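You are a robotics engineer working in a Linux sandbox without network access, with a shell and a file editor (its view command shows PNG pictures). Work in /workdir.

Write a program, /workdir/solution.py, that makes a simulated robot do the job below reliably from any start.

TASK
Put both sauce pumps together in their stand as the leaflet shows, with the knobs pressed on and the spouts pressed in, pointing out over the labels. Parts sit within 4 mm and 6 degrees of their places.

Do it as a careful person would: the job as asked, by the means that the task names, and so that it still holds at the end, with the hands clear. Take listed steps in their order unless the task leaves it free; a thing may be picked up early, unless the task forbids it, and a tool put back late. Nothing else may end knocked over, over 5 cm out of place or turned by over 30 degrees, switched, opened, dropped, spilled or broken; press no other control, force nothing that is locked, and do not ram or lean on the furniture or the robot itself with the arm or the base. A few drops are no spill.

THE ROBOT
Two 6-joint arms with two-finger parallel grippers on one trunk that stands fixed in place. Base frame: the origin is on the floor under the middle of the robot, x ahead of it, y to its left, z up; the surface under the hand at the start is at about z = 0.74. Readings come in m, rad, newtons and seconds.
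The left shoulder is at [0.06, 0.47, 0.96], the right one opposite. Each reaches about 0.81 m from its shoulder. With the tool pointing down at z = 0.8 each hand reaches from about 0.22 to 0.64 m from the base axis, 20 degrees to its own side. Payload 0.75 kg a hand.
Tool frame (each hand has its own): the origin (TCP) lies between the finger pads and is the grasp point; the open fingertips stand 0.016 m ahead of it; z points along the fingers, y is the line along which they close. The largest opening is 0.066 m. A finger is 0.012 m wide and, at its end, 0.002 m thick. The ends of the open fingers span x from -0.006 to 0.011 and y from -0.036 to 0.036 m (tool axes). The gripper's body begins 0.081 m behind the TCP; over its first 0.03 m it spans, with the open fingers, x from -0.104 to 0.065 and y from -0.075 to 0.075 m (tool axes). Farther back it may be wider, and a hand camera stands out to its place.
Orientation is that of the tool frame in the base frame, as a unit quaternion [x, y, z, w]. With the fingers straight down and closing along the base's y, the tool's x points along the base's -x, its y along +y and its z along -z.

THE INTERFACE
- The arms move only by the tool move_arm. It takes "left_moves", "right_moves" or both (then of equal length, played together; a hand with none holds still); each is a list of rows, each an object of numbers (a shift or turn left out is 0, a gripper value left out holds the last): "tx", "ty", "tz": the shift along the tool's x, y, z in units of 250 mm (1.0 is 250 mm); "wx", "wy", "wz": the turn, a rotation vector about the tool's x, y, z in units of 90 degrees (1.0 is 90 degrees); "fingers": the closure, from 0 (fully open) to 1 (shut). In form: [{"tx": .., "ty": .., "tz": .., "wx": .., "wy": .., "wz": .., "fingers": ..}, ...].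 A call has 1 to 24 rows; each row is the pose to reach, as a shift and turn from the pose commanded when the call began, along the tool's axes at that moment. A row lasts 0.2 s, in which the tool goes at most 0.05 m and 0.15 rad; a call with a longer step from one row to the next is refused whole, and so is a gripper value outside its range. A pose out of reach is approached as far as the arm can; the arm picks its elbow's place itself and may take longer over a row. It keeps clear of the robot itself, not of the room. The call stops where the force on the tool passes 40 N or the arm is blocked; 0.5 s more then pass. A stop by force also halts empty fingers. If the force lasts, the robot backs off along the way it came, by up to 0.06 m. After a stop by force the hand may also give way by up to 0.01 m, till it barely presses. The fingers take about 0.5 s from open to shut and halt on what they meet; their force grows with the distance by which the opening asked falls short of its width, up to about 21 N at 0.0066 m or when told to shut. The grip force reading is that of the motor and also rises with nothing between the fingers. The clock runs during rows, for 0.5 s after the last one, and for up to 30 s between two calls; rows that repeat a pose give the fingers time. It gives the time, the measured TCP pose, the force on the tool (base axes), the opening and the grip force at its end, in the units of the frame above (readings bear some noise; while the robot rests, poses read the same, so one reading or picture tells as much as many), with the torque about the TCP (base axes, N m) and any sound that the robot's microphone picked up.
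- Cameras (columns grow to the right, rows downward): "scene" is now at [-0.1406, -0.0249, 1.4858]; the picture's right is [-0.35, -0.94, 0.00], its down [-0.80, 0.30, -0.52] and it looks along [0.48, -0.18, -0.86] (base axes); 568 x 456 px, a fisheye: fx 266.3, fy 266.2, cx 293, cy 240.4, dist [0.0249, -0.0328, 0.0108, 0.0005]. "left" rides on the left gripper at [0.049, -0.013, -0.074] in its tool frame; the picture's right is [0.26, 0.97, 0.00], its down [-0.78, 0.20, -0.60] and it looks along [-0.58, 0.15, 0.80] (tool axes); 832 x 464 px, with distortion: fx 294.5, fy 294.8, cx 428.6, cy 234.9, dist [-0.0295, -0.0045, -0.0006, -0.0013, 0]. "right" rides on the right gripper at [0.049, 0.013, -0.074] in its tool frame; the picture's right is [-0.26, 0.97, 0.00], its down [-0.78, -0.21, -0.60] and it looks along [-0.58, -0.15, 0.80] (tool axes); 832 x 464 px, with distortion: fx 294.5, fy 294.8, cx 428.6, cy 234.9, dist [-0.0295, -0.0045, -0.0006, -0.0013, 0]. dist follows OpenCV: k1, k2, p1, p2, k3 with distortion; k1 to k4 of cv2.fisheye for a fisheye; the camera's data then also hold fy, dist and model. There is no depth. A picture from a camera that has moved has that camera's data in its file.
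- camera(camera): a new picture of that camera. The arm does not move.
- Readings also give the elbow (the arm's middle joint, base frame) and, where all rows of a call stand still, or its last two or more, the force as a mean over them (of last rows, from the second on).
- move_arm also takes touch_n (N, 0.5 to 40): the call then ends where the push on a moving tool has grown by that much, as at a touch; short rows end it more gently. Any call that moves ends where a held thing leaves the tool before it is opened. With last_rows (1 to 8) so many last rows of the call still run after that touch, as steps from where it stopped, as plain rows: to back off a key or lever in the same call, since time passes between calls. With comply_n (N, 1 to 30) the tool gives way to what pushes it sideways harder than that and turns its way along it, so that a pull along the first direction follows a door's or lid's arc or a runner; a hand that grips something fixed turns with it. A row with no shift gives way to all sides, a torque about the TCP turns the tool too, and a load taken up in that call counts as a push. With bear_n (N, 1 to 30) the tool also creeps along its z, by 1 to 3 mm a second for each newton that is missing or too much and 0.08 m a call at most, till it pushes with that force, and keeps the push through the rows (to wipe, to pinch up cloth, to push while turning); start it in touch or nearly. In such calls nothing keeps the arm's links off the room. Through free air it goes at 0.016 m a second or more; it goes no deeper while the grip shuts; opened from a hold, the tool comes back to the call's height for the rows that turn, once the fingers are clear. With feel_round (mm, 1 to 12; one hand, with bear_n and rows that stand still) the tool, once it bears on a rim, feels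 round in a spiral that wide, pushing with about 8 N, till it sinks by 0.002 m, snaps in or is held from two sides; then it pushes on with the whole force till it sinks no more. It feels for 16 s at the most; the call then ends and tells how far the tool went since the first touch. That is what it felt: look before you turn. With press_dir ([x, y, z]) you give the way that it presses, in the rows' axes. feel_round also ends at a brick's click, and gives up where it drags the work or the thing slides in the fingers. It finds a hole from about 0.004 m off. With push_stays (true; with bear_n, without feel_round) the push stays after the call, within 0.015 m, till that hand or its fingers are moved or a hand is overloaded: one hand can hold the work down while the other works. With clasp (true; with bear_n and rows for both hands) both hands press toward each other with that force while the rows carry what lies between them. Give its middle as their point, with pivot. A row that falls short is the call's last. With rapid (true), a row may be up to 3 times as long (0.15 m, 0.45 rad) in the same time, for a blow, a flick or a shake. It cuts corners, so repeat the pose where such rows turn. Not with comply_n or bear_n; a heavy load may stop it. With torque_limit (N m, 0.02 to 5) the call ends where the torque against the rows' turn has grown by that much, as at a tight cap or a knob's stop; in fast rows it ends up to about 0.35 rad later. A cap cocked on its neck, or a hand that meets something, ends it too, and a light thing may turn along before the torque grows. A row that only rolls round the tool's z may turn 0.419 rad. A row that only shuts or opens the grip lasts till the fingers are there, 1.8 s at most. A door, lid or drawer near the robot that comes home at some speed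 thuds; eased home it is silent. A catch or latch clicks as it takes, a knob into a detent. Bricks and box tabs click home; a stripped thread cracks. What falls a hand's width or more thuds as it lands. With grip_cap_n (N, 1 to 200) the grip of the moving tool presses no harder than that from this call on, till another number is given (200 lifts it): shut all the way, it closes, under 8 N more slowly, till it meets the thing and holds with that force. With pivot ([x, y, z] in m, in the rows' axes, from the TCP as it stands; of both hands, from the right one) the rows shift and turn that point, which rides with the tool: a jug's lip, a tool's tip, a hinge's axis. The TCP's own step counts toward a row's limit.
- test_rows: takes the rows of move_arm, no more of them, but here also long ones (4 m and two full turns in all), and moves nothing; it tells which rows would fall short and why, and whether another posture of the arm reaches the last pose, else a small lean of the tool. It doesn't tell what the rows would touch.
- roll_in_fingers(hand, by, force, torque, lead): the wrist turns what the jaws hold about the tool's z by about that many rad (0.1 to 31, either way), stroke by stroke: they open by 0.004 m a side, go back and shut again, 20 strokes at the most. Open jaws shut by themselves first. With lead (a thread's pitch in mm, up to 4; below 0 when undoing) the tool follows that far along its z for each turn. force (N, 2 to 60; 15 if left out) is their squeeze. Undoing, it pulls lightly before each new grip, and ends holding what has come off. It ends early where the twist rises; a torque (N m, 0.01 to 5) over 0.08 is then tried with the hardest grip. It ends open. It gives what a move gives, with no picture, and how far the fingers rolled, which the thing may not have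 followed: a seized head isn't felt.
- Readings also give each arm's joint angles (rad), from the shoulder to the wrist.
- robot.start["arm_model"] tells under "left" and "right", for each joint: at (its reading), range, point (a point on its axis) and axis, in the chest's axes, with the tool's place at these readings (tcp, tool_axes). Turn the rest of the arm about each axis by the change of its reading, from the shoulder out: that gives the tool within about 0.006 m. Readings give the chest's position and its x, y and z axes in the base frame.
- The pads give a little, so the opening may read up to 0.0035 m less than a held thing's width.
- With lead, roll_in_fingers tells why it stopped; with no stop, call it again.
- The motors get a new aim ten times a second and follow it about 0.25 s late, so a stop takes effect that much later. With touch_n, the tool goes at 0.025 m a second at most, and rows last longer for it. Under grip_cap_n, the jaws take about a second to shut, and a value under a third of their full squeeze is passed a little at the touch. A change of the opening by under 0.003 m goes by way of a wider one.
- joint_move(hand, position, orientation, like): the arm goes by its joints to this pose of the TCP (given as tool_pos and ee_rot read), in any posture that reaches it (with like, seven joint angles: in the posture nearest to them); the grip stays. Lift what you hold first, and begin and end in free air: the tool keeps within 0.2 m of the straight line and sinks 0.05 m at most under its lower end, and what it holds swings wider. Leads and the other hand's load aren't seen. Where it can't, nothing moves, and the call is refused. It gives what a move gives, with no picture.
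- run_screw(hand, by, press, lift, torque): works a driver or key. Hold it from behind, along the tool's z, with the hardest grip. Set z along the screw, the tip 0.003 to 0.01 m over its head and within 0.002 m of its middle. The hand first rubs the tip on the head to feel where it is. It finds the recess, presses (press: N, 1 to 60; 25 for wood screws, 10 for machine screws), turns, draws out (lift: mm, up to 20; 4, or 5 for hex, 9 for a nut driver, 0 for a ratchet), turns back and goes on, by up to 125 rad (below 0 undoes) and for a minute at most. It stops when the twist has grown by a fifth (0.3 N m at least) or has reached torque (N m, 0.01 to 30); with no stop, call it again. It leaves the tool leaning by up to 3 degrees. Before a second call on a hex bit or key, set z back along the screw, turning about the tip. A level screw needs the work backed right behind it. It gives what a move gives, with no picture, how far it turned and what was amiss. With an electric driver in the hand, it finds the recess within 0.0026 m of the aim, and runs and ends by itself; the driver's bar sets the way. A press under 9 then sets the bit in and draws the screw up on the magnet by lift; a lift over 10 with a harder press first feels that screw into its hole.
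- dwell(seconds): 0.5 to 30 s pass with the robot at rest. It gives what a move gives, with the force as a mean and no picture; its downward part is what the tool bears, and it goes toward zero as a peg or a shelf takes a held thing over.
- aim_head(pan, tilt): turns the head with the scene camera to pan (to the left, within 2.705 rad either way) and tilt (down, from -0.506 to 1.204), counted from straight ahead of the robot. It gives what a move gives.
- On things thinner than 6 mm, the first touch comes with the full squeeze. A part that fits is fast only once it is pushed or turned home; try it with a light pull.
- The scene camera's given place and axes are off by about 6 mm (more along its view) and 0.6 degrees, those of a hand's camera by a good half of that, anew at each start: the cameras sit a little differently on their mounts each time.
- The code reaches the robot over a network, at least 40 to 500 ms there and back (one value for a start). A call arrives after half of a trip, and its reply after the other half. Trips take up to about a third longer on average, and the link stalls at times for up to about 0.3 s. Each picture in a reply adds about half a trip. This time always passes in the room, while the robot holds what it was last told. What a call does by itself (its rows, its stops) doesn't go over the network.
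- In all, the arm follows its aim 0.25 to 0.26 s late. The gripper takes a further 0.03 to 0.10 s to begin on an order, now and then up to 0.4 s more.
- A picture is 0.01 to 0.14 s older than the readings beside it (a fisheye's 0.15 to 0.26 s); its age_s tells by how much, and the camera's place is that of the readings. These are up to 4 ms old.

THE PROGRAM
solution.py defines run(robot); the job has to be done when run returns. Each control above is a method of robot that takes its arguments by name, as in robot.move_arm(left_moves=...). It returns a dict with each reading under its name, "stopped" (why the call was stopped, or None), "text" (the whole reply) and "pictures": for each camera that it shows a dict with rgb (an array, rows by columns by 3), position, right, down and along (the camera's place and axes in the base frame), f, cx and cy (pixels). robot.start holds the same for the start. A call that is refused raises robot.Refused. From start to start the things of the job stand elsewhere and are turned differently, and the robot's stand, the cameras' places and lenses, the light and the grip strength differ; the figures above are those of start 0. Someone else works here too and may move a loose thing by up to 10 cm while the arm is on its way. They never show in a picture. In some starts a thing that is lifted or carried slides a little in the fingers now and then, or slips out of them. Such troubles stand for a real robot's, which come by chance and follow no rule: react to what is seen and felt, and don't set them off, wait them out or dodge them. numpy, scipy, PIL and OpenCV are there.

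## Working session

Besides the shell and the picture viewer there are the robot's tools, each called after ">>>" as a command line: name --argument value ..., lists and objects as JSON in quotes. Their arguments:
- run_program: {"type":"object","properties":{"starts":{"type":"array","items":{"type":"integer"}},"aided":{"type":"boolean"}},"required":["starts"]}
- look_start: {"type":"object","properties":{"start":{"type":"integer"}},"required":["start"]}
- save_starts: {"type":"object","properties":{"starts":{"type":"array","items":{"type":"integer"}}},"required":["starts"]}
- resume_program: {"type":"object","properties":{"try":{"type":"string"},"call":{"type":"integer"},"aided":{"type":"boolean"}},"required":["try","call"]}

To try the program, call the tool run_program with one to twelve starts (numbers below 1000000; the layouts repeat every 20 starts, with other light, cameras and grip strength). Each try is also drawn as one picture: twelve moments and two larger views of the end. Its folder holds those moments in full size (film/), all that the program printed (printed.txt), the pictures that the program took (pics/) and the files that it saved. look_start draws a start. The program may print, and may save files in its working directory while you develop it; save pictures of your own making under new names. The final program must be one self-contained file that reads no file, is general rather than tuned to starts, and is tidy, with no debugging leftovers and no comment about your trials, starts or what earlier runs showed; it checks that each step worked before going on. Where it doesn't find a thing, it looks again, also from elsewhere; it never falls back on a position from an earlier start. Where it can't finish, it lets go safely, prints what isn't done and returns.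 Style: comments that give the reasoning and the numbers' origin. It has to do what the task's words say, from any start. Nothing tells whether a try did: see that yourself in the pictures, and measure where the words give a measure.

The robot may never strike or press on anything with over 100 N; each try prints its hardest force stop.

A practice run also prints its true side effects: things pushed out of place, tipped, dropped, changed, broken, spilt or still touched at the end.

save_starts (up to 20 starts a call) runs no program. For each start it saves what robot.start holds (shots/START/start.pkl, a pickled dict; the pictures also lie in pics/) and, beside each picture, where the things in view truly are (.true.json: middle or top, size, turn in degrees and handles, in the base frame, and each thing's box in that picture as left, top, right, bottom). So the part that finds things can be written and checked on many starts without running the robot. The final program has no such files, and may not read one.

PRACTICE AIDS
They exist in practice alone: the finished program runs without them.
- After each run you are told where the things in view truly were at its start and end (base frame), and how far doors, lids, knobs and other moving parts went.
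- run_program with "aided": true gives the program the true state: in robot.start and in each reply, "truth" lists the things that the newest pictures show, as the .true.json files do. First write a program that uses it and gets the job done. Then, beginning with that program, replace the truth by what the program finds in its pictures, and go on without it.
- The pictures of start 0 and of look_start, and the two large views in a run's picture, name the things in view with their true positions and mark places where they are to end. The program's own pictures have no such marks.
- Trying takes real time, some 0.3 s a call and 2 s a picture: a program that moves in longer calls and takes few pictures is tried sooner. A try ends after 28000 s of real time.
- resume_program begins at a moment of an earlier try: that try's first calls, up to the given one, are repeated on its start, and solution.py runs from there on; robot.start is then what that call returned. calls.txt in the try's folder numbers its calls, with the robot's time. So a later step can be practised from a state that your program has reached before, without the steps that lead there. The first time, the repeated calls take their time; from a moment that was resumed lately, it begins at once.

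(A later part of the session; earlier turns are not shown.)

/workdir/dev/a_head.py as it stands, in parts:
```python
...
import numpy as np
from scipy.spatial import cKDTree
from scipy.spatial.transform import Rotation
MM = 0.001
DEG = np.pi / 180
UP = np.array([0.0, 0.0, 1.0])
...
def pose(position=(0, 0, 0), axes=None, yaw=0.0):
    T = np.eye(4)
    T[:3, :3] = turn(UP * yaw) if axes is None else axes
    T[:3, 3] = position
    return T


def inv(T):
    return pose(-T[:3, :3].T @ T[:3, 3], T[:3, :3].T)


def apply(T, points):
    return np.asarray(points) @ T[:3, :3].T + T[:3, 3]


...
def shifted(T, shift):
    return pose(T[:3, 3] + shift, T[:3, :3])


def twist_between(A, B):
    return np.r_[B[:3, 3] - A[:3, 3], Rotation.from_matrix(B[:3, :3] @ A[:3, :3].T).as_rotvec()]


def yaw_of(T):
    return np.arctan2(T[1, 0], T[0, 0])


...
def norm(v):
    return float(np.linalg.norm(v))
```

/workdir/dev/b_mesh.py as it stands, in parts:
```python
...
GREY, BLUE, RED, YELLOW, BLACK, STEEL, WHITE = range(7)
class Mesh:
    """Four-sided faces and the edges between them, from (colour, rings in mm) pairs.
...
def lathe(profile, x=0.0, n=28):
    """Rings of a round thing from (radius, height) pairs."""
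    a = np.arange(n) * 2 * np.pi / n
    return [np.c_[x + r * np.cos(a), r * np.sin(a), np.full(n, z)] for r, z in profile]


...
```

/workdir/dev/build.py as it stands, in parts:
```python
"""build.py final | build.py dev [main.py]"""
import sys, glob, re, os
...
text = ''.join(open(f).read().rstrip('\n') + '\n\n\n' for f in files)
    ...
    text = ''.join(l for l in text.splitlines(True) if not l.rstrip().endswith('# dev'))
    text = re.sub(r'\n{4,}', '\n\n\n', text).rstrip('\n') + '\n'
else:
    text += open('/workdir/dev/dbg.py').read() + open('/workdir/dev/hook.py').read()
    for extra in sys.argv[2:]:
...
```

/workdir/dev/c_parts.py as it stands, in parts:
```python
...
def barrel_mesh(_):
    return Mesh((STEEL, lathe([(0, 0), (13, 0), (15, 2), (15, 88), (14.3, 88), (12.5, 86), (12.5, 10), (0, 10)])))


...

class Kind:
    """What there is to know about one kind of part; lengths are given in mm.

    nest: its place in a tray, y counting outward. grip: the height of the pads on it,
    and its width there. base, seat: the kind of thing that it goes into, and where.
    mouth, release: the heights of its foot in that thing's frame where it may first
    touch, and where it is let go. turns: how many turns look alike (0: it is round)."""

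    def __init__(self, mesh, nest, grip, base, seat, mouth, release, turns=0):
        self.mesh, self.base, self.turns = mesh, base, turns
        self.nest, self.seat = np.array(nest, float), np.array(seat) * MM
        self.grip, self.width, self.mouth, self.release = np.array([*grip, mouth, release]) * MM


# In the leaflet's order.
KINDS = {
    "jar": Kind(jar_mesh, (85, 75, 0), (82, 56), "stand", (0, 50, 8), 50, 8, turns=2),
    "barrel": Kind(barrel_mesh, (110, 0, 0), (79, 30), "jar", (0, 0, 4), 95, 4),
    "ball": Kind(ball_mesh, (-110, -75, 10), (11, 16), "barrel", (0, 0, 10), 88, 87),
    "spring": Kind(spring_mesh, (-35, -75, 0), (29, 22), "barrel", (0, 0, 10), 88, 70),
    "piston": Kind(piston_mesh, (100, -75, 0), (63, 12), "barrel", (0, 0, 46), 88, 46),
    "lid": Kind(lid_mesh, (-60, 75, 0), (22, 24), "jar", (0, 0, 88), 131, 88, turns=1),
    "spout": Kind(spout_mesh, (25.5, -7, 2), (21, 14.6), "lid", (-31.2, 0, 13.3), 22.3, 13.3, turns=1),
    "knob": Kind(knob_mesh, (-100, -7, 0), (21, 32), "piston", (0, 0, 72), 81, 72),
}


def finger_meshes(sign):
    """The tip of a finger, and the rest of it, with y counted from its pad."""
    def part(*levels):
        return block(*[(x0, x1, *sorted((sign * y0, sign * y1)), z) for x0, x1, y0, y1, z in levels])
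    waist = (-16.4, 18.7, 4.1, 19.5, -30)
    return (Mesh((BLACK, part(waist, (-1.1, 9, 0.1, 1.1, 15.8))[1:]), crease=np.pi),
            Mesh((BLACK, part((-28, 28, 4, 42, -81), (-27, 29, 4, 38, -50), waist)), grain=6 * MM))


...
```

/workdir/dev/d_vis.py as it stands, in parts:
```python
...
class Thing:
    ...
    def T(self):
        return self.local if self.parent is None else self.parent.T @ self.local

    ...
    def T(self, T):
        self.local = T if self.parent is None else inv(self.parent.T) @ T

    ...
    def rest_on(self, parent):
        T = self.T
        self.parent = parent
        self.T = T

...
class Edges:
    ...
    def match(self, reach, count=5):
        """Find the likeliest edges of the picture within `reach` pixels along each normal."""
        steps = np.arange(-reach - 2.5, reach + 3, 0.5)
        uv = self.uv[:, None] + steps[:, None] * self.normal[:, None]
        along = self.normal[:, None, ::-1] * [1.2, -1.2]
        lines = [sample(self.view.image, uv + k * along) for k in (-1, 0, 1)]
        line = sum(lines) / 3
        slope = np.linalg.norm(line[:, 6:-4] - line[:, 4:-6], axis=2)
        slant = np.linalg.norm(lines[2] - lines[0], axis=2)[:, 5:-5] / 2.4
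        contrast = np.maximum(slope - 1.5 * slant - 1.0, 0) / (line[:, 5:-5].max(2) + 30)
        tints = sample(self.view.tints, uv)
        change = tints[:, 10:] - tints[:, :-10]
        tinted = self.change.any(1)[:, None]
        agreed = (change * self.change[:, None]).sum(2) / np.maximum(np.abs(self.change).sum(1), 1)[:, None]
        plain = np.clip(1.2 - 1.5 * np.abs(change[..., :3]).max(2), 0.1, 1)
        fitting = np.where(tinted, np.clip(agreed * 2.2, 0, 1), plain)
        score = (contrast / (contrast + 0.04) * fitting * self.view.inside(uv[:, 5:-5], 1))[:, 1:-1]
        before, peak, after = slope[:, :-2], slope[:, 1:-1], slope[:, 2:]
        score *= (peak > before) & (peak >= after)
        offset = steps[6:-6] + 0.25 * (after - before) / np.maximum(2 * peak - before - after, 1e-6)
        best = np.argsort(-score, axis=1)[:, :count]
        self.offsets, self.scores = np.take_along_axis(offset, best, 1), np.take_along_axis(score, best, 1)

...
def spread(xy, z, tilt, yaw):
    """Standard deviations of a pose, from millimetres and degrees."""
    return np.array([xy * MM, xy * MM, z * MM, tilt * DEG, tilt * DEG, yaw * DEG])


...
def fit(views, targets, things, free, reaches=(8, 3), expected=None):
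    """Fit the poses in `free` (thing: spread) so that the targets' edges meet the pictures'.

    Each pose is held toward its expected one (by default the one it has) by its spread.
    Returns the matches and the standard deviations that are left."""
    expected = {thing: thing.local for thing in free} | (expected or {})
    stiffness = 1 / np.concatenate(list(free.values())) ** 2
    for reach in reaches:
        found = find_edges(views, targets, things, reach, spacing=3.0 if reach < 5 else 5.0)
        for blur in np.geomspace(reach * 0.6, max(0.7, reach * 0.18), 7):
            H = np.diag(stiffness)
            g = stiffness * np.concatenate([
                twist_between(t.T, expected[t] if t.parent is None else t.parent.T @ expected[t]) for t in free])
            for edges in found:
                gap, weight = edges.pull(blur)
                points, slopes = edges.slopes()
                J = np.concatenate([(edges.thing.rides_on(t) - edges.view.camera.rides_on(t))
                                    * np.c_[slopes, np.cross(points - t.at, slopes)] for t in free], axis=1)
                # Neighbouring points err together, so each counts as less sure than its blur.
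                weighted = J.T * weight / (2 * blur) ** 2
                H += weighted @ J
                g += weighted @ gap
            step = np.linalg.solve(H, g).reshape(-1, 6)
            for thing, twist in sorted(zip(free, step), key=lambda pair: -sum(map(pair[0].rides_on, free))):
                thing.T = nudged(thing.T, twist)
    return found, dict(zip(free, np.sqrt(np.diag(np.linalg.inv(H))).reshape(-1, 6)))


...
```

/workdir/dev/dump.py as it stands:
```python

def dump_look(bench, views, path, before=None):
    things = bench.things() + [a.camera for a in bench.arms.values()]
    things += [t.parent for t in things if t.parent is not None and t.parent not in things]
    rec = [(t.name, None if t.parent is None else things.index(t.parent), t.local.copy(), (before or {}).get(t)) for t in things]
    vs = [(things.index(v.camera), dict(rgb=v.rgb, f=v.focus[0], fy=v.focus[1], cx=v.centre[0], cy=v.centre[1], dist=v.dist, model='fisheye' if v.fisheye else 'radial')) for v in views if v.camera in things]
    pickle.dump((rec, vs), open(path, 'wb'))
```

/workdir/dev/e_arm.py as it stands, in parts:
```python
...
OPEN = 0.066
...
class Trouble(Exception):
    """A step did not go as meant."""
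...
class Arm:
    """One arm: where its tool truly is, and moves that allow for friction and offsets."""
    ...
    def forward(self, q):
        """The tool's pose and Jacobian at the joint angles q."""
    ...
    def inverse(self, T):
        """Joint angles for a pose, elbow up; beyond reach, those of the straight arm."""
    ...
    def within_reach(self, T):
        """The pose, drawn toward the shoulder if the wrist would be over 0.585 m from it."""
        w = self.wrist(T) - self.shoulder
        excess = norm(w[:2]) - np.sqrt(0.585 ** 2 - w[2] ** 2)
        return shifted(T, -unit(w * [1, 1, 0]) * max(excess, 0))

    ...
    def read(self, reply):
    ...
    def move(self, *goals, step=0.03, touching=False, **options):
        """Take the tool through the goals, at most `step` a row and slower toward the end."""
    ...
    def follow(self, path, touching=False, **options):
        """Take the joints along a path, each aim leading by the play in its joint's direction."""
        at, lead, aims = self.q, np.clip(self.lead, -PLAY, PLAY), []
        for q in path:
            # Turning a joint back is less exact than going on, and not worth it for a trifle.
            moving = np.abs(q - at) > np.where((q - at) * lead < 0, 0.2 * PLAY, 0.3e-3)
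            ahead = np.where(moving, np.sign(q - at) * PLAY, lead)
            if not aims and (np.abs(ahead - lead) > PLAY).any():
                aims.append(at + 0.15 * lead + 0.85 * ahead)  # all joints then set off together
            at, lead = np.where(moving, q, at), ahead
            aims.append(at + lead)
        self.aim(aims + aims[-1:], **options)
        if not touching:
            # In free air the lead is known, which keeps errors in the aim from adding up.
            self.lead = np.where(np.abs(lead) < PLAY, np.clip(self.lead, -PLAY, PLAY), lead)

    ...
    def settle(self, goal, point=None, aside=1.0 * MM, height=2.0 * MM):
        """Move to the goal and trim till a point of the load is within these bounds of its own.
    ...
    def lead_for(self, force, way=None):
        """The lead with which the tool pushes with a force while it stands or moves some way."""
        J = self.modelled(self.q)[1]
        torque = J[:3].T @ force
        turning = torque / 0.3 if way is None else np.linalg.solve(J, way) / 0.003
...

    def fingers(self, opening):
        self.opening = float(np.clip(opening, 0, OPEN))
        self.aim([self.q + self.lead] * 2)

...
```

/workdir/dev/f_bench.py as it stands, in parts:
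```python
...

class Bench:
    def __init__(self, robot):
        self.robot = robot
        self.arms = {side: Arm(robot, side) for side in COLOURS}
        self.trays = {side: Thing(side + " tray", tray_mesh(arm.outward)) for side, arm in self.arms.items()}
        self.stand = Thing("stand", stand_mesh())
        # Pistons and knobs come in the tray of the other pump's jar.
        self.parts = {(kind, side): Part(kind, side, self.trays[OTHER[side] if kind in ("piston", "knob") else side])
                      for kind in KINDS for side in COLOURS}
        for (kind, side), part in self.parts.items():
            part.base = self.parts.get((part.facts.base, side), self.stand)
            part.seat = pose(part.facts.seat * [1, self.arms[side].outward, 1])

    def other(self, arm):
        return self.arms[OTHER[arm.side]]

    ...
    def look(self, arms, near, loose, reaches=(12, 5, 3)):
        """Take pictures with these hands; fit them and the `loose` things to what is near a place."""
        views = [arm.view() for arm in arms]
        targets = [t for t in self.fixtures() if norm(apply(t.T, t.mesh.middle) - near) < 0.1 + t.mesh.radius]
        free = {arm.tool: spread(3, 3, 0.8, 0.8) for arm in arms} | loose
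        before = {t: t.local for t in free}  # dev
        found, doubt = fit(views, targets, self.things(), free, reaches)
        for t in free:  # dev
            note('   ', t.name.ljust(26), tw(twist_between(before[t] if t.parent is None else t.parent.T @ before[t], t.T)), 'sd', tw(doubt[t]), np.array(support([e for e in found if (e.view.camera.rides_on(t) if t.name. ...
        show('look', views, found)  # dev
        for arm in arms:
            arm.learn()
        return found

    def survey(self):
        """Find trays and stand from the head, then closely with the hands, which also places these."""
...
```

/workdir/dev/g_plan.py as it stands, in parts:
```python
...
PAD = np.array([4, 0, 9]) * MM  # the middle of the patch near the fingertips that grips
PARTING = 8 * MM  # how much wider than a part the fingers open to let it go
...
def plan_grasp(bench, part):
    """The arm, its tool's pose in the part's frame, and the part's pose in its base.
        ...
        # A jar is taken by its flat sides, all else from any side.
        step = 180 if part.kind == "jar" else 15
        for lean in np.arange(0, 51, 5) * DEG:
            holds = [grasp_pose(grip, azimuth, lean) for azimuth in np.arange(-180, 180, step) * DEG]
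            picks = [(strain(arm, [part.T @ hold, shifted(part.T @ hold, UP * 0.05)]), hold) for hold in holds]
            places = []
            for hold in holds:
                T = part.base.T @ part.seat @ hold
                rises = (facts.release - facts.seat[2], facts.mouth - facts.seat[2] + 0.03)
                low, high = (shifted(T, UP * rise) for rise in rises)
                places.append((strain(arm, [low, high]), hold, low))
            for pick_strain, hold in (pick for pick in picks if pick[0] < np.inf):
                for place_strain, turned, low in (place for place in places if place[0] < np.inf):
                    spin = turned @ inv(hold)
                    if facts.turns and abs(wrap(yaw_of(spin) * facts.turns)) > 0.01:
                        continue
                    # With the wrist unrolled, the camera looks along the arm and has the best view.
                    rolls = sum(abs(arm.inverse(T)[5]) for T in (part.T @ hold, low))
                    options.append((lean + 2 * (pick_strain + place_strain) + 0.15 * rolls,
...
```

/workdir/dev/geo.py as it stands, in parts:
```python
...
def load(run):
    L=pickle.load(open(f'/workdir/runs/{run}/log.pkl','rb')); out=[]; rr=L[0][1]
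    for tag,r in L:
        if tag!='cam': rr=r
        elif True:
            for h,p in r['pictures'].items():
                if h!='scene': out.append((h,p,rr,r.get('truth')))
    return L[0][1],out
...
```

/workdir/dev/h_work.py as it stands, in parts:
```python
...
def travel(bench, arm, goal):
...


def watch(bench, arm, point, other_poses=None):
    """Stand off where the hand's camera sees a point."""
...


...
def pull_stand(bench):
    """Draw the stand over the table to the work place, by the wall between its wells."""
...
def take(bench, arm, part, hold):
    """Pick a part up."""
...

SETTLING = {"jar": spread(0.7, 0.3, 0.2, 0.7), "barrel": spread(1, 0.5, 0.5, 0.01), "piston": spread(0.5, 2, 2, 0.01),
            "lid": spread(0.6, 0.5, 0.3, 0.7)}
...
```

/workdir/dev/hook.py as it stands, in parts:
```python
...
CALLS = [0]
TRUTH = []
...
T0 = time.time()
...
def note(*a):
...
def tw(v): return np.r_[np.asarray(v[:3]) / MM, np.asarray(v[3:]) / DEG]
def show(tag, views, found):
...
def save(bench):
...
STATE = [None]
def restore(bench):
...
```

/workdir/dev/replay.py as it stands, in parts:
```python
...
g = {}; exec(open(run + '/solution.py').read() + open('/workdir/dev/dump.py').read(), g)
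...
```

View /tmp/m.png

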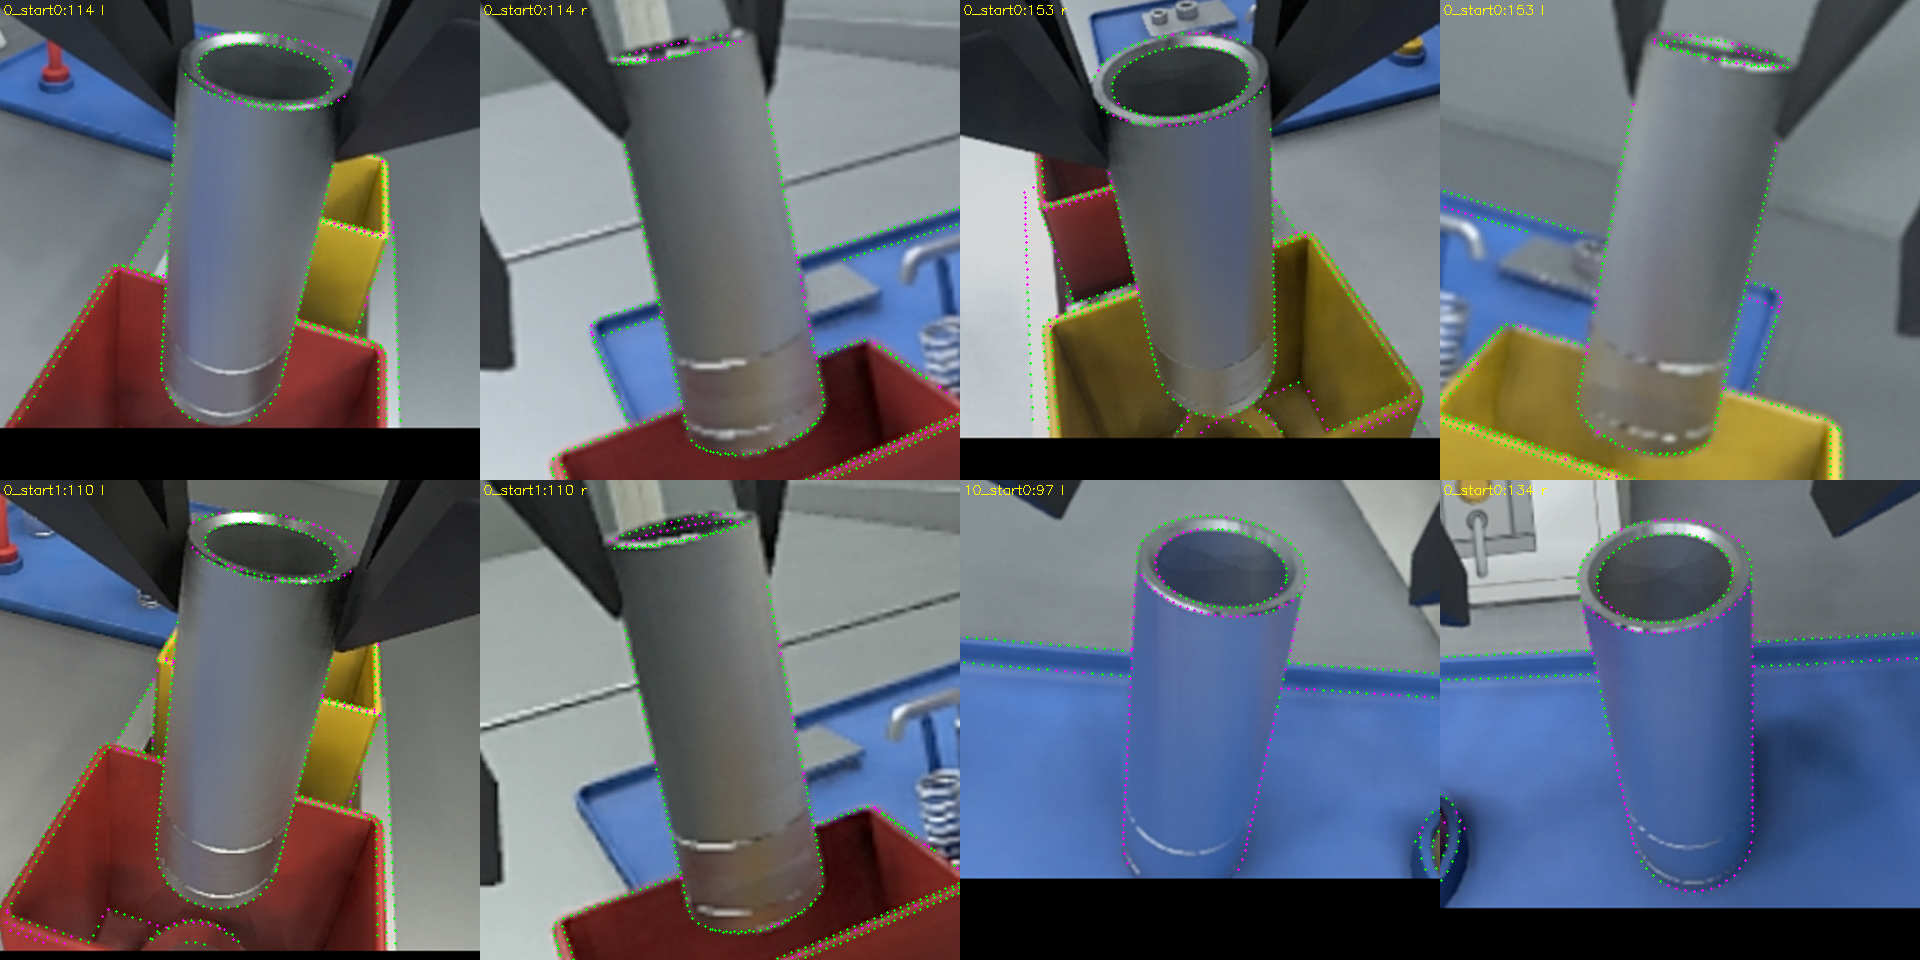

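```bash
cd /workdir/dev; sed -e 's/^g\[.run.\](R())//' replay.py > /tmp/rp2.py; cat >> /tmp/rp2.py <<'E'
g['show'] = lambda *a: None
A = g['Arm']; f0 = A.follow; REC = []
def follow(s, path, touching=False, **o):
    q0, l0 = s.q.copy(), s.lead.copy(); f0(s, path, touching, **o)
    REC.append((g['CALLS'][0], s.side, touching, q0, l0, np.array(path), s.q.copy(), s.lead.copy(), s.held and s.held.kind))
A.follow = follow
g['run'](R()); pickle.dump(REC, open('/tmp/rec_' + sys.argv[1] + '.pkl', 'wb'))
E
export OMP_NUM_THREADS=1; (python /tmp/rp2.py 010_start0 & python /tmp/rp2.py 010_start1; wait) >/dev/null 2>&1
python - <<'E'
import pickle,numpy as np
np.set_printoptions(precision=1,suppress=True,linewidth=200)
R=pickle.load(open('/tmp/rec_010_start0.pkl','rb'))
f=lambda v:' '.join('%6.1f'%x for x in v)
for c,s,t,q0,l0,p,q,l,h in R:
    if 95<c<120 or 140<c<158 or c>172: print(c,s[0],'T' if t else ' ',f((p[-1]-q0)*1000),'| rev',''.join('R' if a*b<0 else '.' for a,b in zip(p[-1]-q0,l0)),'| err',f((q-p[-1])*1000))
E
```

```text
96 l     -1.7   81.2  -25.7   11.5  -67.4  -13.0 | rev R...R. | err   -0.9   10.5  -21.0    2.8   11.8   -4.4
98 l      4.7   40.7  -11.7  -11.7  -31.0   16.6 | rev R..R.R | err    1.5   -7.8   11.4   -4.6  -11.0   -1.0
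99 l     -1.5    7.8  -11.4    4.6   11.0    1.0 | rev R..RR. | err   -1.6    3.2   -2.5    9.0    8.1   -3.8
100 l      1.6   -3.2    2.5   -9.0   -8.1    3.7 | rev RRRRR. | err    1.6    3.7   -2.0   -5.5    2.5    5.3
101 l     -1.6   -3.7    2.0    5.5   -2.5   -5.3 | rev R..R.R | err   -1.1   -0.1    5.1    2.5   -8.3   -1.5
103 l     -0.1  -42.8  -37.5   -5.7   80.2    8.3 | rev ..RRR. | err   -0.0    3.7    4.0   -0.5   -0.2   -2.1
104 l   -405.9 -352.1  324.7 -479.4  172.0 1040.0 | rev ..R... | err   -6.6   -9.3    1.8   14.2   -0.1   -4.3
107 l      7.9   30.4    8.4  -26.2  -27.0   18.6 | rev RR..R. | err    5.0    3.2    0.4   -2.3    3.5    7.9
110 l     -6.9    6.5    8.9   -3.7  -21.5   -4.4 | rev R....R | err   -1.1   -0.9    1.0   -3.7  -10.4   -2.2
111 l      1.1    0.9   -1.0    3.7   10.4    2.2 | rev R.RRRR | err   -1.0   -1.1    4.6    9.0   -1.6   -4.6
112 l      1.0    1.1   -4.6   -9.0    1.6    4.6 | rev ..RR.. | err   -0.2    3.6  -13.4    3.0   14.6   -2.3
115 l T   -3.2    5.7   29.1    1.1  -39.4   -1.5 | rev R.RRRR | err    1.1   -2.1    3.3   -6.7   -3.6    3.0
116 l T   -1.1   12.6   13.1   -1.7  -20.9   10.8 | rev ...RRR | err    0.7   -1.8    2.1  -14.3   -6.1    6.1
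117 l T   -0.6   25.2   26.7   -4.0  -41.3   22.5 | rev ...RRR | err    0.7    0.2    0.5  -13.2   -5.9    4.7
118 l T   -0.7   26.4   23.1   -6.9  -39.2   25.0 | rev ...RRR | err    0.3   -0.4    6.0  -16.3  -10.0    4.2
119 l T   -0.3   30.1   12.5   -5.5  -32.8   26.7 | rev ...RRR | err   -0.8   -4.3   -2.0  -19.8   -9.0    8.3
142 r     10.3   20.3   27.7   -4.8  -46.8   20.1 | rev ...R.R | err   -2.5    1.8   -0.9    1.8    2.1   -4.7
145 r      1.4    3.7   16.1    2.5  -23.3    9.8 | rev ...R.. | err   -0.3   -1.5    4.1    0.2   -4.7    0.0
148 r      5.1    5.0   -4.9   -8.6   -3.6   27.8 | rev ..RR.. | err    2.3   -0.3    0.9   -0.2    3.2    3.4
149 r     -2.3    0.3   -0.9    0.2   -3.2   -3.4 | rev R..R.R | err   -2.0    1.0   -0.2   -3.1    1.9   -1.2
150 r      2.0   -1.0    0.2    3.1   -1.9    1.2 | rev RRRR.R | err    1.4    2.4   -2.6    1.8   -1.6   -0.4
151 r     -1.4   -2.4    2.6   -1.8    1.6    0.4 | rev RRRRR. | err   -0.8    2.2    3.4   -1.5   -1.5    3.9
154 r T    5.7    7.7   14.5   -2.9  -28.9    6.1 | rev R...R. | err   -0.8   -2.6   -1.3    6.2    0.1  -12.4
155 r T    0.6   26.3   32.9    8.7  -51.5  -13.0 | rev ...R.R | err   -1.0   -6.3    3.3   10.7   -4.8  -13.0
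156 r T    0.8   33.3   23.4    6.0  -44.8  -13.7 | rev ...RRR | err    1.4    0.9   -1.2    9.7   -2.8   -7.7
157 r T   -1.5   29.2   23.1    8.7  -44.9  -20.1 | rev R..R.R | err   -1.9   -2.1   -2.9    8.7    0.0   -9.9
173 l     -2.4   43.0   -6.5   -7.2  -32.6    7.4 | rev R.RR.R | err   -2.8    3.8   -5.6   -5.7    4.0    2.4
174 l      2.8   -3.8    5.6    5.7   -4.0   -2.4 | rev RRRR.R | err    1.2   -0.5    0.4    3.5   -1.9   -5.1
176 l     -0.1  -63.6  -13.1    1.8   76.8   -2.3 | rev R.RR.R | err    0.8    0.4   -1.3    2.8    6.4   -5.0
177 l   -259.3  167.7 -581.4   36.1  395.4 -318.7 | rev RR.... | err   -5.8   -6.5   14.8    0.8   -8.3    7.8
180 l      5.6  -17.0   77.1    6.0  -78.0  -10.6 | rev RRR.R. | err    1.8   -3.0   -3.9    2.9   -0.5   -4.3
183 l     -1.2    3.0   26.7   -7.9  -25.6    5.8 | rev RR.R.R | err    2.1   -9.0  -12.3    0.6    5.6   -6.1
184 l     -2.1    9.0   12.2   -0.6   -5.4    6.1 | rev .R.... | err    3.1  -14.3    0.4   -1.5   -7.2    0.6
185 l     -3.1   14.4   -0.5    1.5    7.3   -0.6 | rev ..RRRR | err    4.0  -10.8   -6.1    1.4    9.8    3.9
186 l     -4.0   10.9    6.0   -1.4   -9.7   -3.9 | rev ...RR. | err    3.3  -11.1   -4.8    0.8   -1.3    1.8
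```

```bash
cat > /tmp/q.py <<'E'
exec(open('/workdir/dev/looks.py').read())
class S: pass
data=[]
for run in ('010_start0','010_start1'):
    R=pickle.load(open(f'/tmp/rec_{run}.pkl','rb')); L={l[0]:l for l in pickle.load(open(f'/workdir/runs/{run}/log.pkl','rb'))}
    rb=S(); rb.start=pickle.load(open(f'/workdir/runs/{run}/state0032.pkl' if os.path.exists(f'/workdir/runs/{run}/state0032.pkl') else sorted(glob.glob(f'/workdir/runs/{run}/state*'))[0],'rb'))['start']
    arms={s:Arm(rb,s) for s in('left','right')}
    for c,s,t,q0,l0,p,q,l,h in R:
        if t: continue
        rows=L[c][2][s+'_moves']; r=rows[-1]
        T1=arms[s].forward(p[-1])[0]; T2=arms[s].forward(q)[0]; T0=arms[s].forward(q0)[0]
        e=twist_between(T1,T2); R0=T0[:3,:3]
        data.append((np.array([r[k] for k in('tx','ty','tz','wx','wy','wz')]),np.r_[R0.T@e[:3]/0.25,R0.T@e[3:]/(np.pi/2)],len(rows),norm(twist_between(T0,T1)[:3])))
C=np.array([d[0] for d in data]);E=np.array([d[1] for d in data]); small=np.array([d[3] for d in data])<0.05
print(len(C),small.sum(),'sd',E[small].std(0)*np.repeat([250,90],3))
Ec=np.clip(E-np.median(E,0),-.008,.008)
for name,cols in(('shift',[0,1,2]),('turn',[3,4,5])):
    best=[]
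    for n in np.arange(20,1100,0.1):
        z=(Ec[:,cols]*np.exp(2j*np.pi*C[:,cols]*n)).sum()/np.sqrt((Ec[:,cols]**2).sum())
        best.append((abs(z),n))
    print(name,[(round(a,2),round(n,1)) for a,n in sorted(best)[::-1][:8]])
E
export OMP_NUM_THREADS=1; python /tmp/q.py
```

```text
122 71 sd [1.75 0.99 2.66 0.2  0.37 0.21]
shift [(np.float64(2.68), np.float64(956.9)), (np.float64(2.66), np.float64(746.1)), (np.float64(2.62), np.float64(957.0)), (np.float64(2.61), np.float64(746.0)), (np.float64(2.6), np.float64(422.1)), (np.float64(2.6), np.float64(422.0)), (np.float64(2.59), np.float64(861.2)), (np.float64(2.58), np.float64(468.0))]
turn [(np.float64(3.0), np.float64(273.0)), (np.float64(2.98), np.float64(273.1)), (np.float64(2.95), np.float64(272.9)), (np.float64(2.88), np.float64(273.2)), (np.float64(2.83), np.float64(272.8)), (np.float64(2.71), np.float64(273.3)), (np.float64(2.66), np.float64(272.7)), (np.float64(2.51), np.float64(273.4))]
```

```bash
cd /workdir/dev; python - <<'E'
import re
def sub(f, a, b, n=1):
    s=open(f).read(); assert s.count(a)>=1, (f,a); open(f,'w').write(s.replace(a,b) if n==0 else s.replace(a,b,n))
sub('c_parts.py','''    return Mesh((STEEL, lathe([(0, 0), (13, 0), (15, 2), (15, 88), (14.3, 88), (12.5, 86), (12.5, 10), (0, 10)])))''',
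'''    return Mesh((STEEL, lathe([(0, 0), (15.2, 0), (16, 0.8), (16, 87.6), (14.5, 88), (12.5, 86.4), (12.5, 10), (0, 10)])))''')
s=open('c_parts.py').read()
a=s.index('class Kind:'); b=s.index('def finger_meshes')
s=s[:a]+'''class Kind:
    """What there is to know about one kind of part; lengths are given in mm.

    nest: its place in a tray, y counting outward.
    grip: the height of the pads on it, and its width there.
    base, seat: the kind of thing that it goes into, and where.
    gates: the narrow places on the way there, each as the kind of thing that it meets,
        the height on that thing and the height on itself.
    drop: how far it falls after it is let go.
    push: the force (N) that takes it home.
    turns: how many turns look alike; 0 if it is round."""

    def __init__(self, mesh, nest, grip, base, seat, gates, drop=0, push=4, turns=0):
        self.mesh, self.base, self.push, self.turns = mesh, base, push, turns
        self.nest, self.seat = np.array(nest, float), np.array(seat) * MM
        self.grip, self.width, self.drop = np.array([*grip, drop]) * MM
        self.gates = [(kind, there * MM, own * MM) for kind, there, own in gates]


# In the leaflet's order.
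KINDS = {
    "jar": Kind(jar_mesh, (85, 75, 0), (82, 56), "stand", (0, 50, 8), [("stand", 50, 0)], turns=2),
    "barrel": Kind(barrel_mesh, (110, 0, 0), (78, 31.5), "jar", (0, 0, 4), [("jar", 95, 0), ("jar", 24, 0)]),
    "ball": Kind(ball_mesh, (-110, -75, 10), (10, 16), "barrel", (0, 0, 10), [("barrel", 88, 0)], drop=77),
    "spring": Kind(spring_mesh, (-35, -75, 0), (29, 22), "barrel", (0, 0, 10), [("barrel", 88, 0)], drop=62),
    "piston": Kind(piston_mesh, (100, -75, 0), (63, 12), "barrel", (0, 0, 46), [("barrel", 88, 0)], push=1),
    "lid": Kind(lid_mesh, (-60, 75, 0), (22, 24), "jar", (0, 0, 88), [("piston", 81, 0), ("jar", 95, 0)], turns=1),
    "spout": Kind(spout_mesh, (25.5, -7, 2), (21, 14.6), "lid", (-31.2, 0, 13.3), [("lid", 22.3, 0)], push=25, turns=1),
    "knob": Kind(knob_mesh, (-100, -7, 0), (21, 32), "piston", (0, 0, 72), [("piston", 81, 0)], push=25),
}


'''+s[b:]
open('c_parts.py','w').write(s)

# vision: priors along the thing's own axes; steel mirrors the tray
sub('d_vis.py','''    """Standard deviations of a pose, from millimetres and degrees."""''','''    """Standard deviations of a pose along its own axes, from millimetres and degrees."""''')
sub('d_vis.py','''    stiffness = 1 / np.concatenate(list(free.values())) ** 2
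''','''    stiffness = block_diag(*[t.T[:3, :3] / part ** 2 @ t.T[:3, :3].T
                             for t, both in free.items() for part in (both[:3], both[3:])])
''')
sub('d_vis.py','''            H = np.diag(stiffness)
            g = stiffness * np.concatenate([''','''            H = stiffness.copy()
            g = stiffness @ np.concatenate([''')
sub('a_head.py','from scipy.spatial import cKDTree','from scipy.linalg import block_diag\nfrom scipy.spatial import cKDTree')
sub('d_vis.py','''        fitting = np.where(tinted, np.clip(agreed * 2.2, 0, 1), plain)
''','''        # Steel mirrors the blue of the tray that it stands on.
        mirrored = (np.sort(self.colours, axis=0).T == [BLUE, STEEL]).all(1)[:, None]
        fitting = np.where(tinted, np.clip(agreed * 2.2, 0.6 * mirrored, 1), plain)
''')
# bench
sub('f_bench.py','''            part.seat = pose(part.facts.seat * [1, self.arms[side].outward, 1])
''','''            part.seat = pose(part.facts.seat * [1, self.arms[side].outward, 1])
            part.gates = [Gate(part, self.parts.get((met, side), self.stand), there, own)
                          for met, there, own in part.facts.gates]
''')
sub('f_bench.py','''class Bench:
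''','''class Gate:
    """A narrow place on a part's way: a point of the part has to pass one of another thing."""

    def __init__(self, part, thing, there, own):
        self.part, self.thing, self.own = part, thing, UP * own
        self.there = np.r_[part.seat[:2, 3] * (thing is part.base), there]

    def at(self):
        return apply(self.thing.T, self.there)

    def rise(self):
        """How far the part is above its seat when it comes to the gate."""
        return (self.at() - apply(self.part.base.T @ self.part.seat, self.own))[2]


class Bench:
''')
sub('f_bench.py','''        show('look', views, found)  # dev
''','''        show('look', views, found)  # dev
        dump_look(self, views, f'look{CALLS[0]:04d}.pkl', before)  # dev
''')
sub('g_plan.py','''                rises = (facts.release - facts.seat[2], facts.mouth - facts.seat[2] + 0.03)
                low, high = (shifted(T, UP * rise) for rise in rises)
''','''                low, high = (shifted(T, UP * rise) for rise in (facts.drop, part.gates[0].rise() + 0.03))
''')
s=open('h_work.py').read()
a=s.index('SETTLING = ')
s=s[:a]+'''# How far a thing may have shifted in its seat since it was last seen.
SETTLING = {"jar": spread(0.7, 0.3, 0.2, 0.7), "barrel": spread(0.7, 0.3, 0.4, 0.01),
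            "piston": spread(0.5, 2, 2, 0.01), "lid": spread(0.6, 0.5, 0.3, 0.7)}
# A held part mostly slides along the pads and swings about the line between them.
SLIDING = np.array([2 * MM, 0.8 * MM, 2 * MM, 1 * DEG, 3 * DEG, 1 * DEG])


class Fitting:
    """A held part on its way to its seat, with the other hand's camera watching."""

    def __init__(self, bench, arm, part, seat):
        self.bench, self.arm, self.part, self.seat = bench, arm, part, seat

    def offset(self, gate):
        """From the gate to the point of the part that has to pass it."""
        return apply(self.part.T, gate.own) - gate.at()

    def tool_at(self, gate, height):
        """The tool's pose with the part square to its seat and at a height over the gate."""
        axes = (self.part.base.T @ self.seat)[:3, :3]
        return pose(gate.at() + axes[:, 2] * height - axes @ gate.own, axes) @ inv(self.part.T) @ self.arm.tool.T

    def look(self, gate, shaken):
        part = self.part
        loose = {thing: SETTLING[thing.kind] for thing in (part.base, gate.thing) if thing is not self.bench.stand}
        loose[part.parent] = SLIDING * (1 if shaken else 0.3)
        found = self.bench.look([self.arm, self.bench.other(self.arm)], gate.at(), loose, (16, 7, 3) if shaken else (7, 3))
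        if not part.facts.turns:
            self.seat = pose(self.seat[:3, 3], yaw=yaw_of(inv(part.base.T) @ part.T))
        note('  seen', self.offset(gate) * 1000, tw(twist_between(part.base.T @ self.seat, part.T))[3:], 'pad', apply(inv(part.T) @ self.arm.tool.T, PAD) * 1000)  # dev
        return found

    def line_up(self, gate):
        """Hover just over the gate, till the pictures show the part within a millimetre of it."""
        for _ in range(4):
            self.arm.settle(self.tool_at(gate, 5 * MM), apply(self.part.T, gate.own))
            self.look(gate, shaken=False)
            if norm(self.offset(gate)[:2]) < 1.2 * MM:
                return

    def lower(self, gate, height, step):
        """Go down to a height over the gate, step by step; tell whether nothing was in the way."""
        aim = self.offset(gate)[2]
        while aim > height:
            aim = max(height, aim - step)
            self.arm.move(self.tool_at(gate, aim), step=0.01, touching=None)
            note('  down', round(aim * 1000, 1), self.offset(gate) * 1000, self.arm.force())  # dev
            # The arm gives by about a millimetre for each newton.
            if self.offset(gate)[2] - aim > 4 * MM and self.arm.force()[2] > 3:
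                return False
        return True

    def enter(self, gate):
        """Take the part through a gate; where it lands on the rim, back off and line up again."""
        depth = min(9 * MM, gate.rise() - self.part.facts.drop)
        for _ in range(5):
            self.line_up(gate)
            if self.lower(gate, -depth, 7 * MM) or self.offset(gate)[2] < -3 * MM:
                return
            self.arm.move(shifted(self.arm.tool.T, UP * 0.01))
            self.look(gate, shaken=True)
        raise Trouble(f"the {self.part.name} does not enter the {gate.thing.name}")

    def carry_out(self):
        arm, part, facts, first = self.arm, self.part, self.part.facts, self.part.gates[0]
        travel(self.bench, arm, self.tool_at(first, 0.025))
        self.look(first, shaken=True)
        for gate in part.gates:
            self.lower(gate, 0.012, 0.03)
            self.enter(gate)
        self.lower(gate, facts.drop - gate.rise(), 0.012)
        if not facts.drop:
            for force in (4, 8, 15, 25) if facts.push > 4 else (facts.push,):
                arm.aim([arm.q + arm.lead_for(-UP * force)] * 3)
                note('  press', force, self.offset(gate) * 1000, arm.force(), arm.lead * 1000)  # dev
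            arm.aim([arm.q] * 2)
            self.look(gate, shaken=True)
            note('  above seat', tw(twist_between(part.base.T @ self.seat, part.T)))  # dev
        arm.fingers(facts.width + PARTING)
        arm.held = None
        part.rest_on(part.base)
        part.local = self.seat
        arm.move(arm.within_reach(shifted(arm.tool.T, UP * 0.04)))
        arm.opening = OPEN


def assemble(bench, part):
    note('=====', part.name)  # dev
    arm, hold, seat = plan_grasp(bench, part)
    note('plan', arm.side, 'lean', np.degrees(np.arccos(-hold[2, 2])).round(), arm.inverse(part.T @ hold), arm.inverse(part.base.T @ seat @ hold))  # dev
    well = apply(bench.stand.T, bench.parts["jar", part.side].seat[:3, 3]) + UP * 0.1
    seated = part.base.T @ seat @ hold
    rises = np.linspace(part.facts.drop, part.gates[0].rise() + 0.05, 4)
    watch(bench, bench.other(arm), well, [arm.tool.T] + [shifted(seated, UP * rise) for rise in rises])
    take(bench, arm, part, hold)
    fitting = Fitting(bench, arm, part, seat)
    fitting.carry_out()
    watch(bench, arm, well)
    bench.look(list(bench.arms.values()), well, {part: spread(1, 3, 1, 1)})
    note('  placed', tw(twist_between(fitting.seat, part.local)))  # dev
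    note('  truth', true_places(bench))  # dev
    part.done = True
    save(bench)  # dev


def run(robot):
    bench = Bench(robot)
    restore(bench)  # dev
    if STATE[0] is None: bench.survey(); pull_stand(bench)  # dev
    #final bench.survey()
    #final pull_stand(bench)
    save(bench)  # dev
    for part in bench.parts.values():
        if not part.done:
            assemble(bench, part)
'''
open('h_work.py','w').write(s)
sub('e_arm.py','''        if not touching:
''','''        if not (norm(self.force()) > 2.5 if touching is None else touching):
''')
sub('e_arm.py','''    def fingers(self, opening):''','''    def force(self):
        return np.array(self.reply.get(self.side + "_mean force", self.reply[self.side + "_ft_force"]))

    def fingers(self, opening):''')
sub('build.py',"open('/workdir/dev/hook.py').read()","open('/workdir/dev/hook.py').read() + open('/workdir/dev/dump.py').read()")
sub('build.py',"    text = re.sub(r'\\n{4,}'","    text = text.replace('#final ', '')\n    text = re.sub(r'\\n{4,}'")
open('hook.py','a').write('''
def true_places(bench):
    if not TRUTH: return ''
    st = [t for t in TRUTH[0] if t['name'] == 'pump stand']
    if not st: return TRUTH[0]
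    T = inv(pose(np.array(st[0]['centre']) - UP * 0.025, yaw=(st[0]['yaw'] + 90) * DEG))
    return '; '.join(f"{t['name'].replace('pump ', '')} {np.round(apply(T, t['centre']) * 1000).astype(int)} t{t['tilt']} z{round((t['foot_top_z'][0] - .74) * 1000)}-{round((t['foot_top_z'][1] - .74) * 1000)}" for t in TRUTH[0] if 'centre' in t and t is not st[0] and norm(apply(T, t['centre'])[:2]) < 0.11)
''')
E
python - <<'E'
import pickle,numpy as np
for run in ('010_start0','010_start1'):
    L=pickle.load(open(f'/workdir/runs/{run}/log.pkl','rb'))
    F=[(n,np.array(r.get(s+'_mean force',[np.nan]*3))) for n,nm,k,r in L if nm=='move_arm' and n>32 for s in('left','right') if s+'_moves' in k]
    print(run,' '.join(f'{n}:{np.linalg.norm(f):.1f}' for n,f in F))
print(L[-1][2]); print(L[-1][3]['text']); print(L[-2][3]['text'])
E
python build.py dev
```

```text
010_start0 33:nan 34:nan 36:nan 38:nan 39:5.3 40:nan 41:nan 44:nan 47:nan 48:nan 51:nan 52:nan 53:nan 54:7.2 55:nan 58:2.5 59:nan 60:nan 63:nan 64:nan 66:nan 68:nan 69:nan 70:3.2 71:nan 72:nan 75:nan 78:nan 81:nan 82:nan 83:nan 84:8.5 85:nan 88:1.5 89:nan 90:nan 93:nan 94:nan 96:nan 98:nan 99:nan 100:nan 101:nan 102:4.2 103:nan 104:7.0 107:nan 110:nan 111:nan 112:nan 115:nan 116:nan 117:nan 118:nan 119:nan 120:nan 121:11.1 122:nan 125:1.3 126:nan 127:nan 130:nan 131:nan 133:nan 135:nan 136:6.5 137:nan 138:nan 139:nan 142:nan 145:nan 148:nan 149:nan 150:nan 151:nan 154:nan 155:nan 156:nan 157:nan 158:nan 159:9.1 160:nan 163:1.3 164:nan 165:nan 168:nan 169:nan 171:nan 173:nan 174:nan 175:5.4 176:nan 177:5.9 180:nan 183:nan 184:nan 185:nan 186:nan
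010_start1 33:nan 36:nan 37:nan 39:nan 41:nan 42:6.8 43:nan 44:nan 47:nan 50:nan 53:nan 54:nan 55:nan 56:8.7 57:nan 60:1.2 61:nan 62:nan 65:nan 66:nan 68:nan 70:nan 71:5.3 72:nan 73:nan 76:nan 79:nan 82:nan 83:nan 84:nan 85:8.0 86:nan 89:1.5 90:nan 91:nan 94:nan 95:nan 97:nan 99:nan 100:5.8 101:nan 102:4.0 105:nan 108:nan 111:nan 112:nan 113:nan 114:nan 115:nan 116:nan 117:6.7 118:nan 121:1.1 122:nan 123:nan 126:nan 127:nan 129:nan 131:nan 132:4.8 133:nan 134:nan
{'right_moves': [{'tx': -0.03495530022212501, 'ty': -0.002922325675500659, 'tz': -0.10826300891246099, 'wx': 0.0010575551149653365, 'wy': 0.00025319431897468677, 'wz': 0.0011446603521134706, 'fingers': 1.0}, {'tx': -0.0695730537846111, 'ty': -0.006149935473482859, 'tz': -0.21626337864039824, 'wx': 0.0023484675845516167, 'wy': 0.000911491165107504, 'wz': 0.002538344272670414, 'fingers': 1.0}, {'tx': -0.10393968096134643, 'ty': -0.009561132116759019, 'tz': -0.3240788582968612, 'wx': 0.0037814642808482843, 'wy': 0.0018483137437001146, 'wz': 0.004178098148458214, 'fingers': 1.0}, {'tx': -0.1390729173018408, 'ty': 0.00048300063466122367, 'tz': -0.43172209658261673, 'wx': 0.003575664058709823, 'wy': 0.0028020199948561074, 'wz': 0.00297322509273171, 'fingers': 1.0}, {'tx': -0.1733261244703268, 'ty': -0.002096914965023622, 'tz': -0.5394577636874143, 'wx': 0.004853266895250665, 'wy': 0.0038024085566080697, 'wz': 0.004901583389291384, 'fingers': 1.0}, {'tx': -0.20755627798221132, 'ty': -0.005330952963664259, 'tz': -0.6472739738476787, 'wx': 0.006069831735162103, 'wy': 0.004653489897619027, 'wz': 0.007323095799285629, 'fingers': 1.0}, {'tx': -0.16611622347443866, 'ty': 0.10664725822343302, 'tz': -0.6510777066951574, 'wx': -0.02772419696112405, 'wy': 0.007910646941209867, 'wz': -0.056196086411783364, 'fingers': 1.0}, {'tx':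 -0.13011531050488356, 'ty': 0.21317927836738493, 'tz': -0.6703522494494312, 'wx': -0.05805521707503741, 'wy': 0.007574738607254933, 'wz': -0.11780645286982384, 'fingers': 1.0}, {'tx': -0.09079276118223234, 'ty': 0.31886480182516985, 'tz': -0.6914143070532695, 'wx': -0.08833398421774728, 'wy': 0.007199795357531485, 'wz': -0.17930775059397908, 'fingers': 1.0}, {'tx': -0.04830731335775296, 'ty': 0.4232727132684495, 'tz': -0.7142651383638525, 'wx': -0.11859184352689833, 'wy': 0.006692149744504314, 'wz': -0.24072592184259575, 'fingers': 1.0}, {'tx': -0.002834223904709887, 'ty': 0.5260004272722878, 'tz': -0.7388671244896217, 'wx': -0.14883648710109076, 'wy': 0.005985375677456745, 'wz': -0.30208462509154294, 'fingers': 1.0}, {'tx': 0.0454432430873859, 'ty': 0.6266841036233664, 'tz': -0.7651371389225141, 'wx': -0.17905913003944007, 'wy': 0.005054998122746398, 'wz': -0.36340584585141184, 'fingers': 1.0}, {'tx': 0.1010818076988218, 'ty': 0.7245466516258618, 'tz': -0.7933810687268412, 'wx': -0.21024336158241913, 'wy': 0.007642390230083767, 'wz': -0.42526105537157666, 'fingers': 1.0}, {'tx': 0.15433231746034348, 'ty': 0.8200419158817116, 'tz': -0.8226782865447935, 'wx': -0.24047392189202832, 'wy': 0.006294185939195167, 'wz': -0.48662102319633477, 'fingers': 1.0}, {'tx': 0.20971663203900004, 'ty': 0.9125920718952025, 'tz': -0.8532204036922377, 'wx': -0.2706399182199216, 'wy': 0.004777858141086491, 'wz': -0.5479794578795825, 'fingers': 1.0}, {'tx': 0.2669577286074971, 'ty': 1.0019605733200416, 'tz': -0.8848380161692222, 'wx': -0.3007342099095172, 'wy': 0.0031091581434480667, 'wz': -0.6093429818107335, 'fingers': 1.0}, {'tx': 0.32575338229615447, 'ty': 1.0879434404448172, 'tz': -0.9173544065419756, 'wx': -0.33075047550210473, 'wy': 0.0012970737544192798, 'wz': -0.6707167369944764, 'fingers':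 1.0}, {'tx': 0.3857810918456934, 'ty': 1.1703729680539667, 'tz': -0.9505859423705085, 'wx': -0.36068212528121507, 'wy': -0.0006537478396895431, 'wz': -0.7321050182185824, 'fingers': 1.0}, {'tx': 0.45109317161242934, 'ty': 1.1802408159479827, 'tz': -0.8028791241894884, 'wx': -0.36443282278137384, 'wy': 0.01630524378660586, 'wz': -0.7316287589742999, 'fingers': 1.0}, {'tx': 0.49922947227961423, 'ty': 1.1831708853921705, 'tz': -0.7152842871413969, 'wx': -0.3651100983112596, 'wy': 0.016367591007258174, 'wz': -0.7332524735997167, 'fingers': 1.0}, {'tx': 0.5280940095120963, 'ty': 1.1849785243218631, 'tz': -0.662762028887681, 'wx': -0.3655509256497285, 'wy': 0.016400449776562718, 'wz': -0.7341648695728998, 'fingers': 1.0}, {'tx': 0.54252139371832, 'ty': 1.1858945122593956, 'tz': -0.6365093896318781, 'wx': -0.3657794879696298, 'wy': 0.016416230648988152, 'wz': -0.7346042521416413, 'fingers': 1.0}, {'tx': 0.547329792638382, 'ty': 1.1862015087999427, 'tz': -0.6277596703042803, 'wx': -0.36585676339267353, 'wy': 0.016421445693040902, 'wz': -0.7347482579553423, 'fingers': 1.0}, {'tx': 0.547329792638382, 'ty': 1.1862015087999427, 'tz': -0.6277596703042803, 'wx': -0.36585676339267353, 'wy': 0.016421445693040902, 'wz': -0.7347482579553423, 'fingers': 1.0}]}
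t: 214.9
left_tool_pos: [0.3103, -0.0243, 0.9448]
left_ee_rot: [0.274, 0.882, -0.112, 0.366]
left_ft_force: [-0.6, 0.1, -0.8]
left_moment: [-0.06, -0.01, -0.08]
left_finger_gap: 0.0659
left_grip_force: 0.1
left_joint angles: [1.26, 0.379, 0.0, 1.642, -0.834, 0.628, 1.227]
left_elbow: [0.11, 0.3111, 1.2161]
right_tool_pos: [0.646, -0.3306, 1.0278]
right_ee_rot: [-0.14, 0.964, 0.02, 0.225]
right_ft_force: [-4.6, -2.0, -2.7]
right_moment: [0.09, 0.13, 0.04]
right_finger_gap: 0.0
right_grip_force: 24.8
right_joint angles: [0.234, 0.59, 0.0, 0.878, 0.0, 1.22, -0.056]
right_elbow: [0.2696, -0.4182, 1.1776]
right joints allow a turn about the tool's z of: [2.967, -2.967]
chest position: [-0.0, 0.0001, 0.96]
chest axes: [[1.0, 0.0, -0.0001], [0.0, 1.0, 0.0], [0.0001, 0.0, 1.0]]
head pan, tilt: [-0.002, 0.852]
stopped in row 8 (right hand): the held thing left the tool; the commanded pose is now the measured one
t: 212.4
left_tool_pos: [0.3107, -0.0243, 0.9452]
left_ee_rot: [0.272, 0.883, -0.111, 0.367]
left_ft_force: [-0.7, 2.0, -0.1]
left_moment: [-0.04, 0.01, -0.06]
left_finger_gap: 0.0659
left_grip_force: 0.1
left_joint angles: [1.26, 0.377, 0.0, 1.644, -0.84, 0.628, 1.234]
left_elbow: [0.11, 0.3111, 1.2161]
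right_tool_pos: [0.6717, -0.328, 0.8654]
right_ee_rot: [-0.144, 0.964, 0.022, 0.222]
right_ft_force: [0.6, -0.3, -4.0]
right_moment: [0.03, -0.11, -0.02]
right_finger_gap: 0.0301
right_grip_force: 32.4
right_joint angles: [0.225, 0.782, 0.0, 1.077, 0.012, 0.833, -0.079]
right_elbow: [0.309, -0.4129, 1.1319]
right joints allow a turn about the tool's z of: [3.142, -2.967]
chest position: [-0.0, 0.0001, 0.96]
chest axes: [[1.0, 0.0, 0.0], [0.0, 1.0, 0.0], [0.0, 0.0, 1.0]]
head pan, tilt: [-0.002, 0.852]
1408 lines
```

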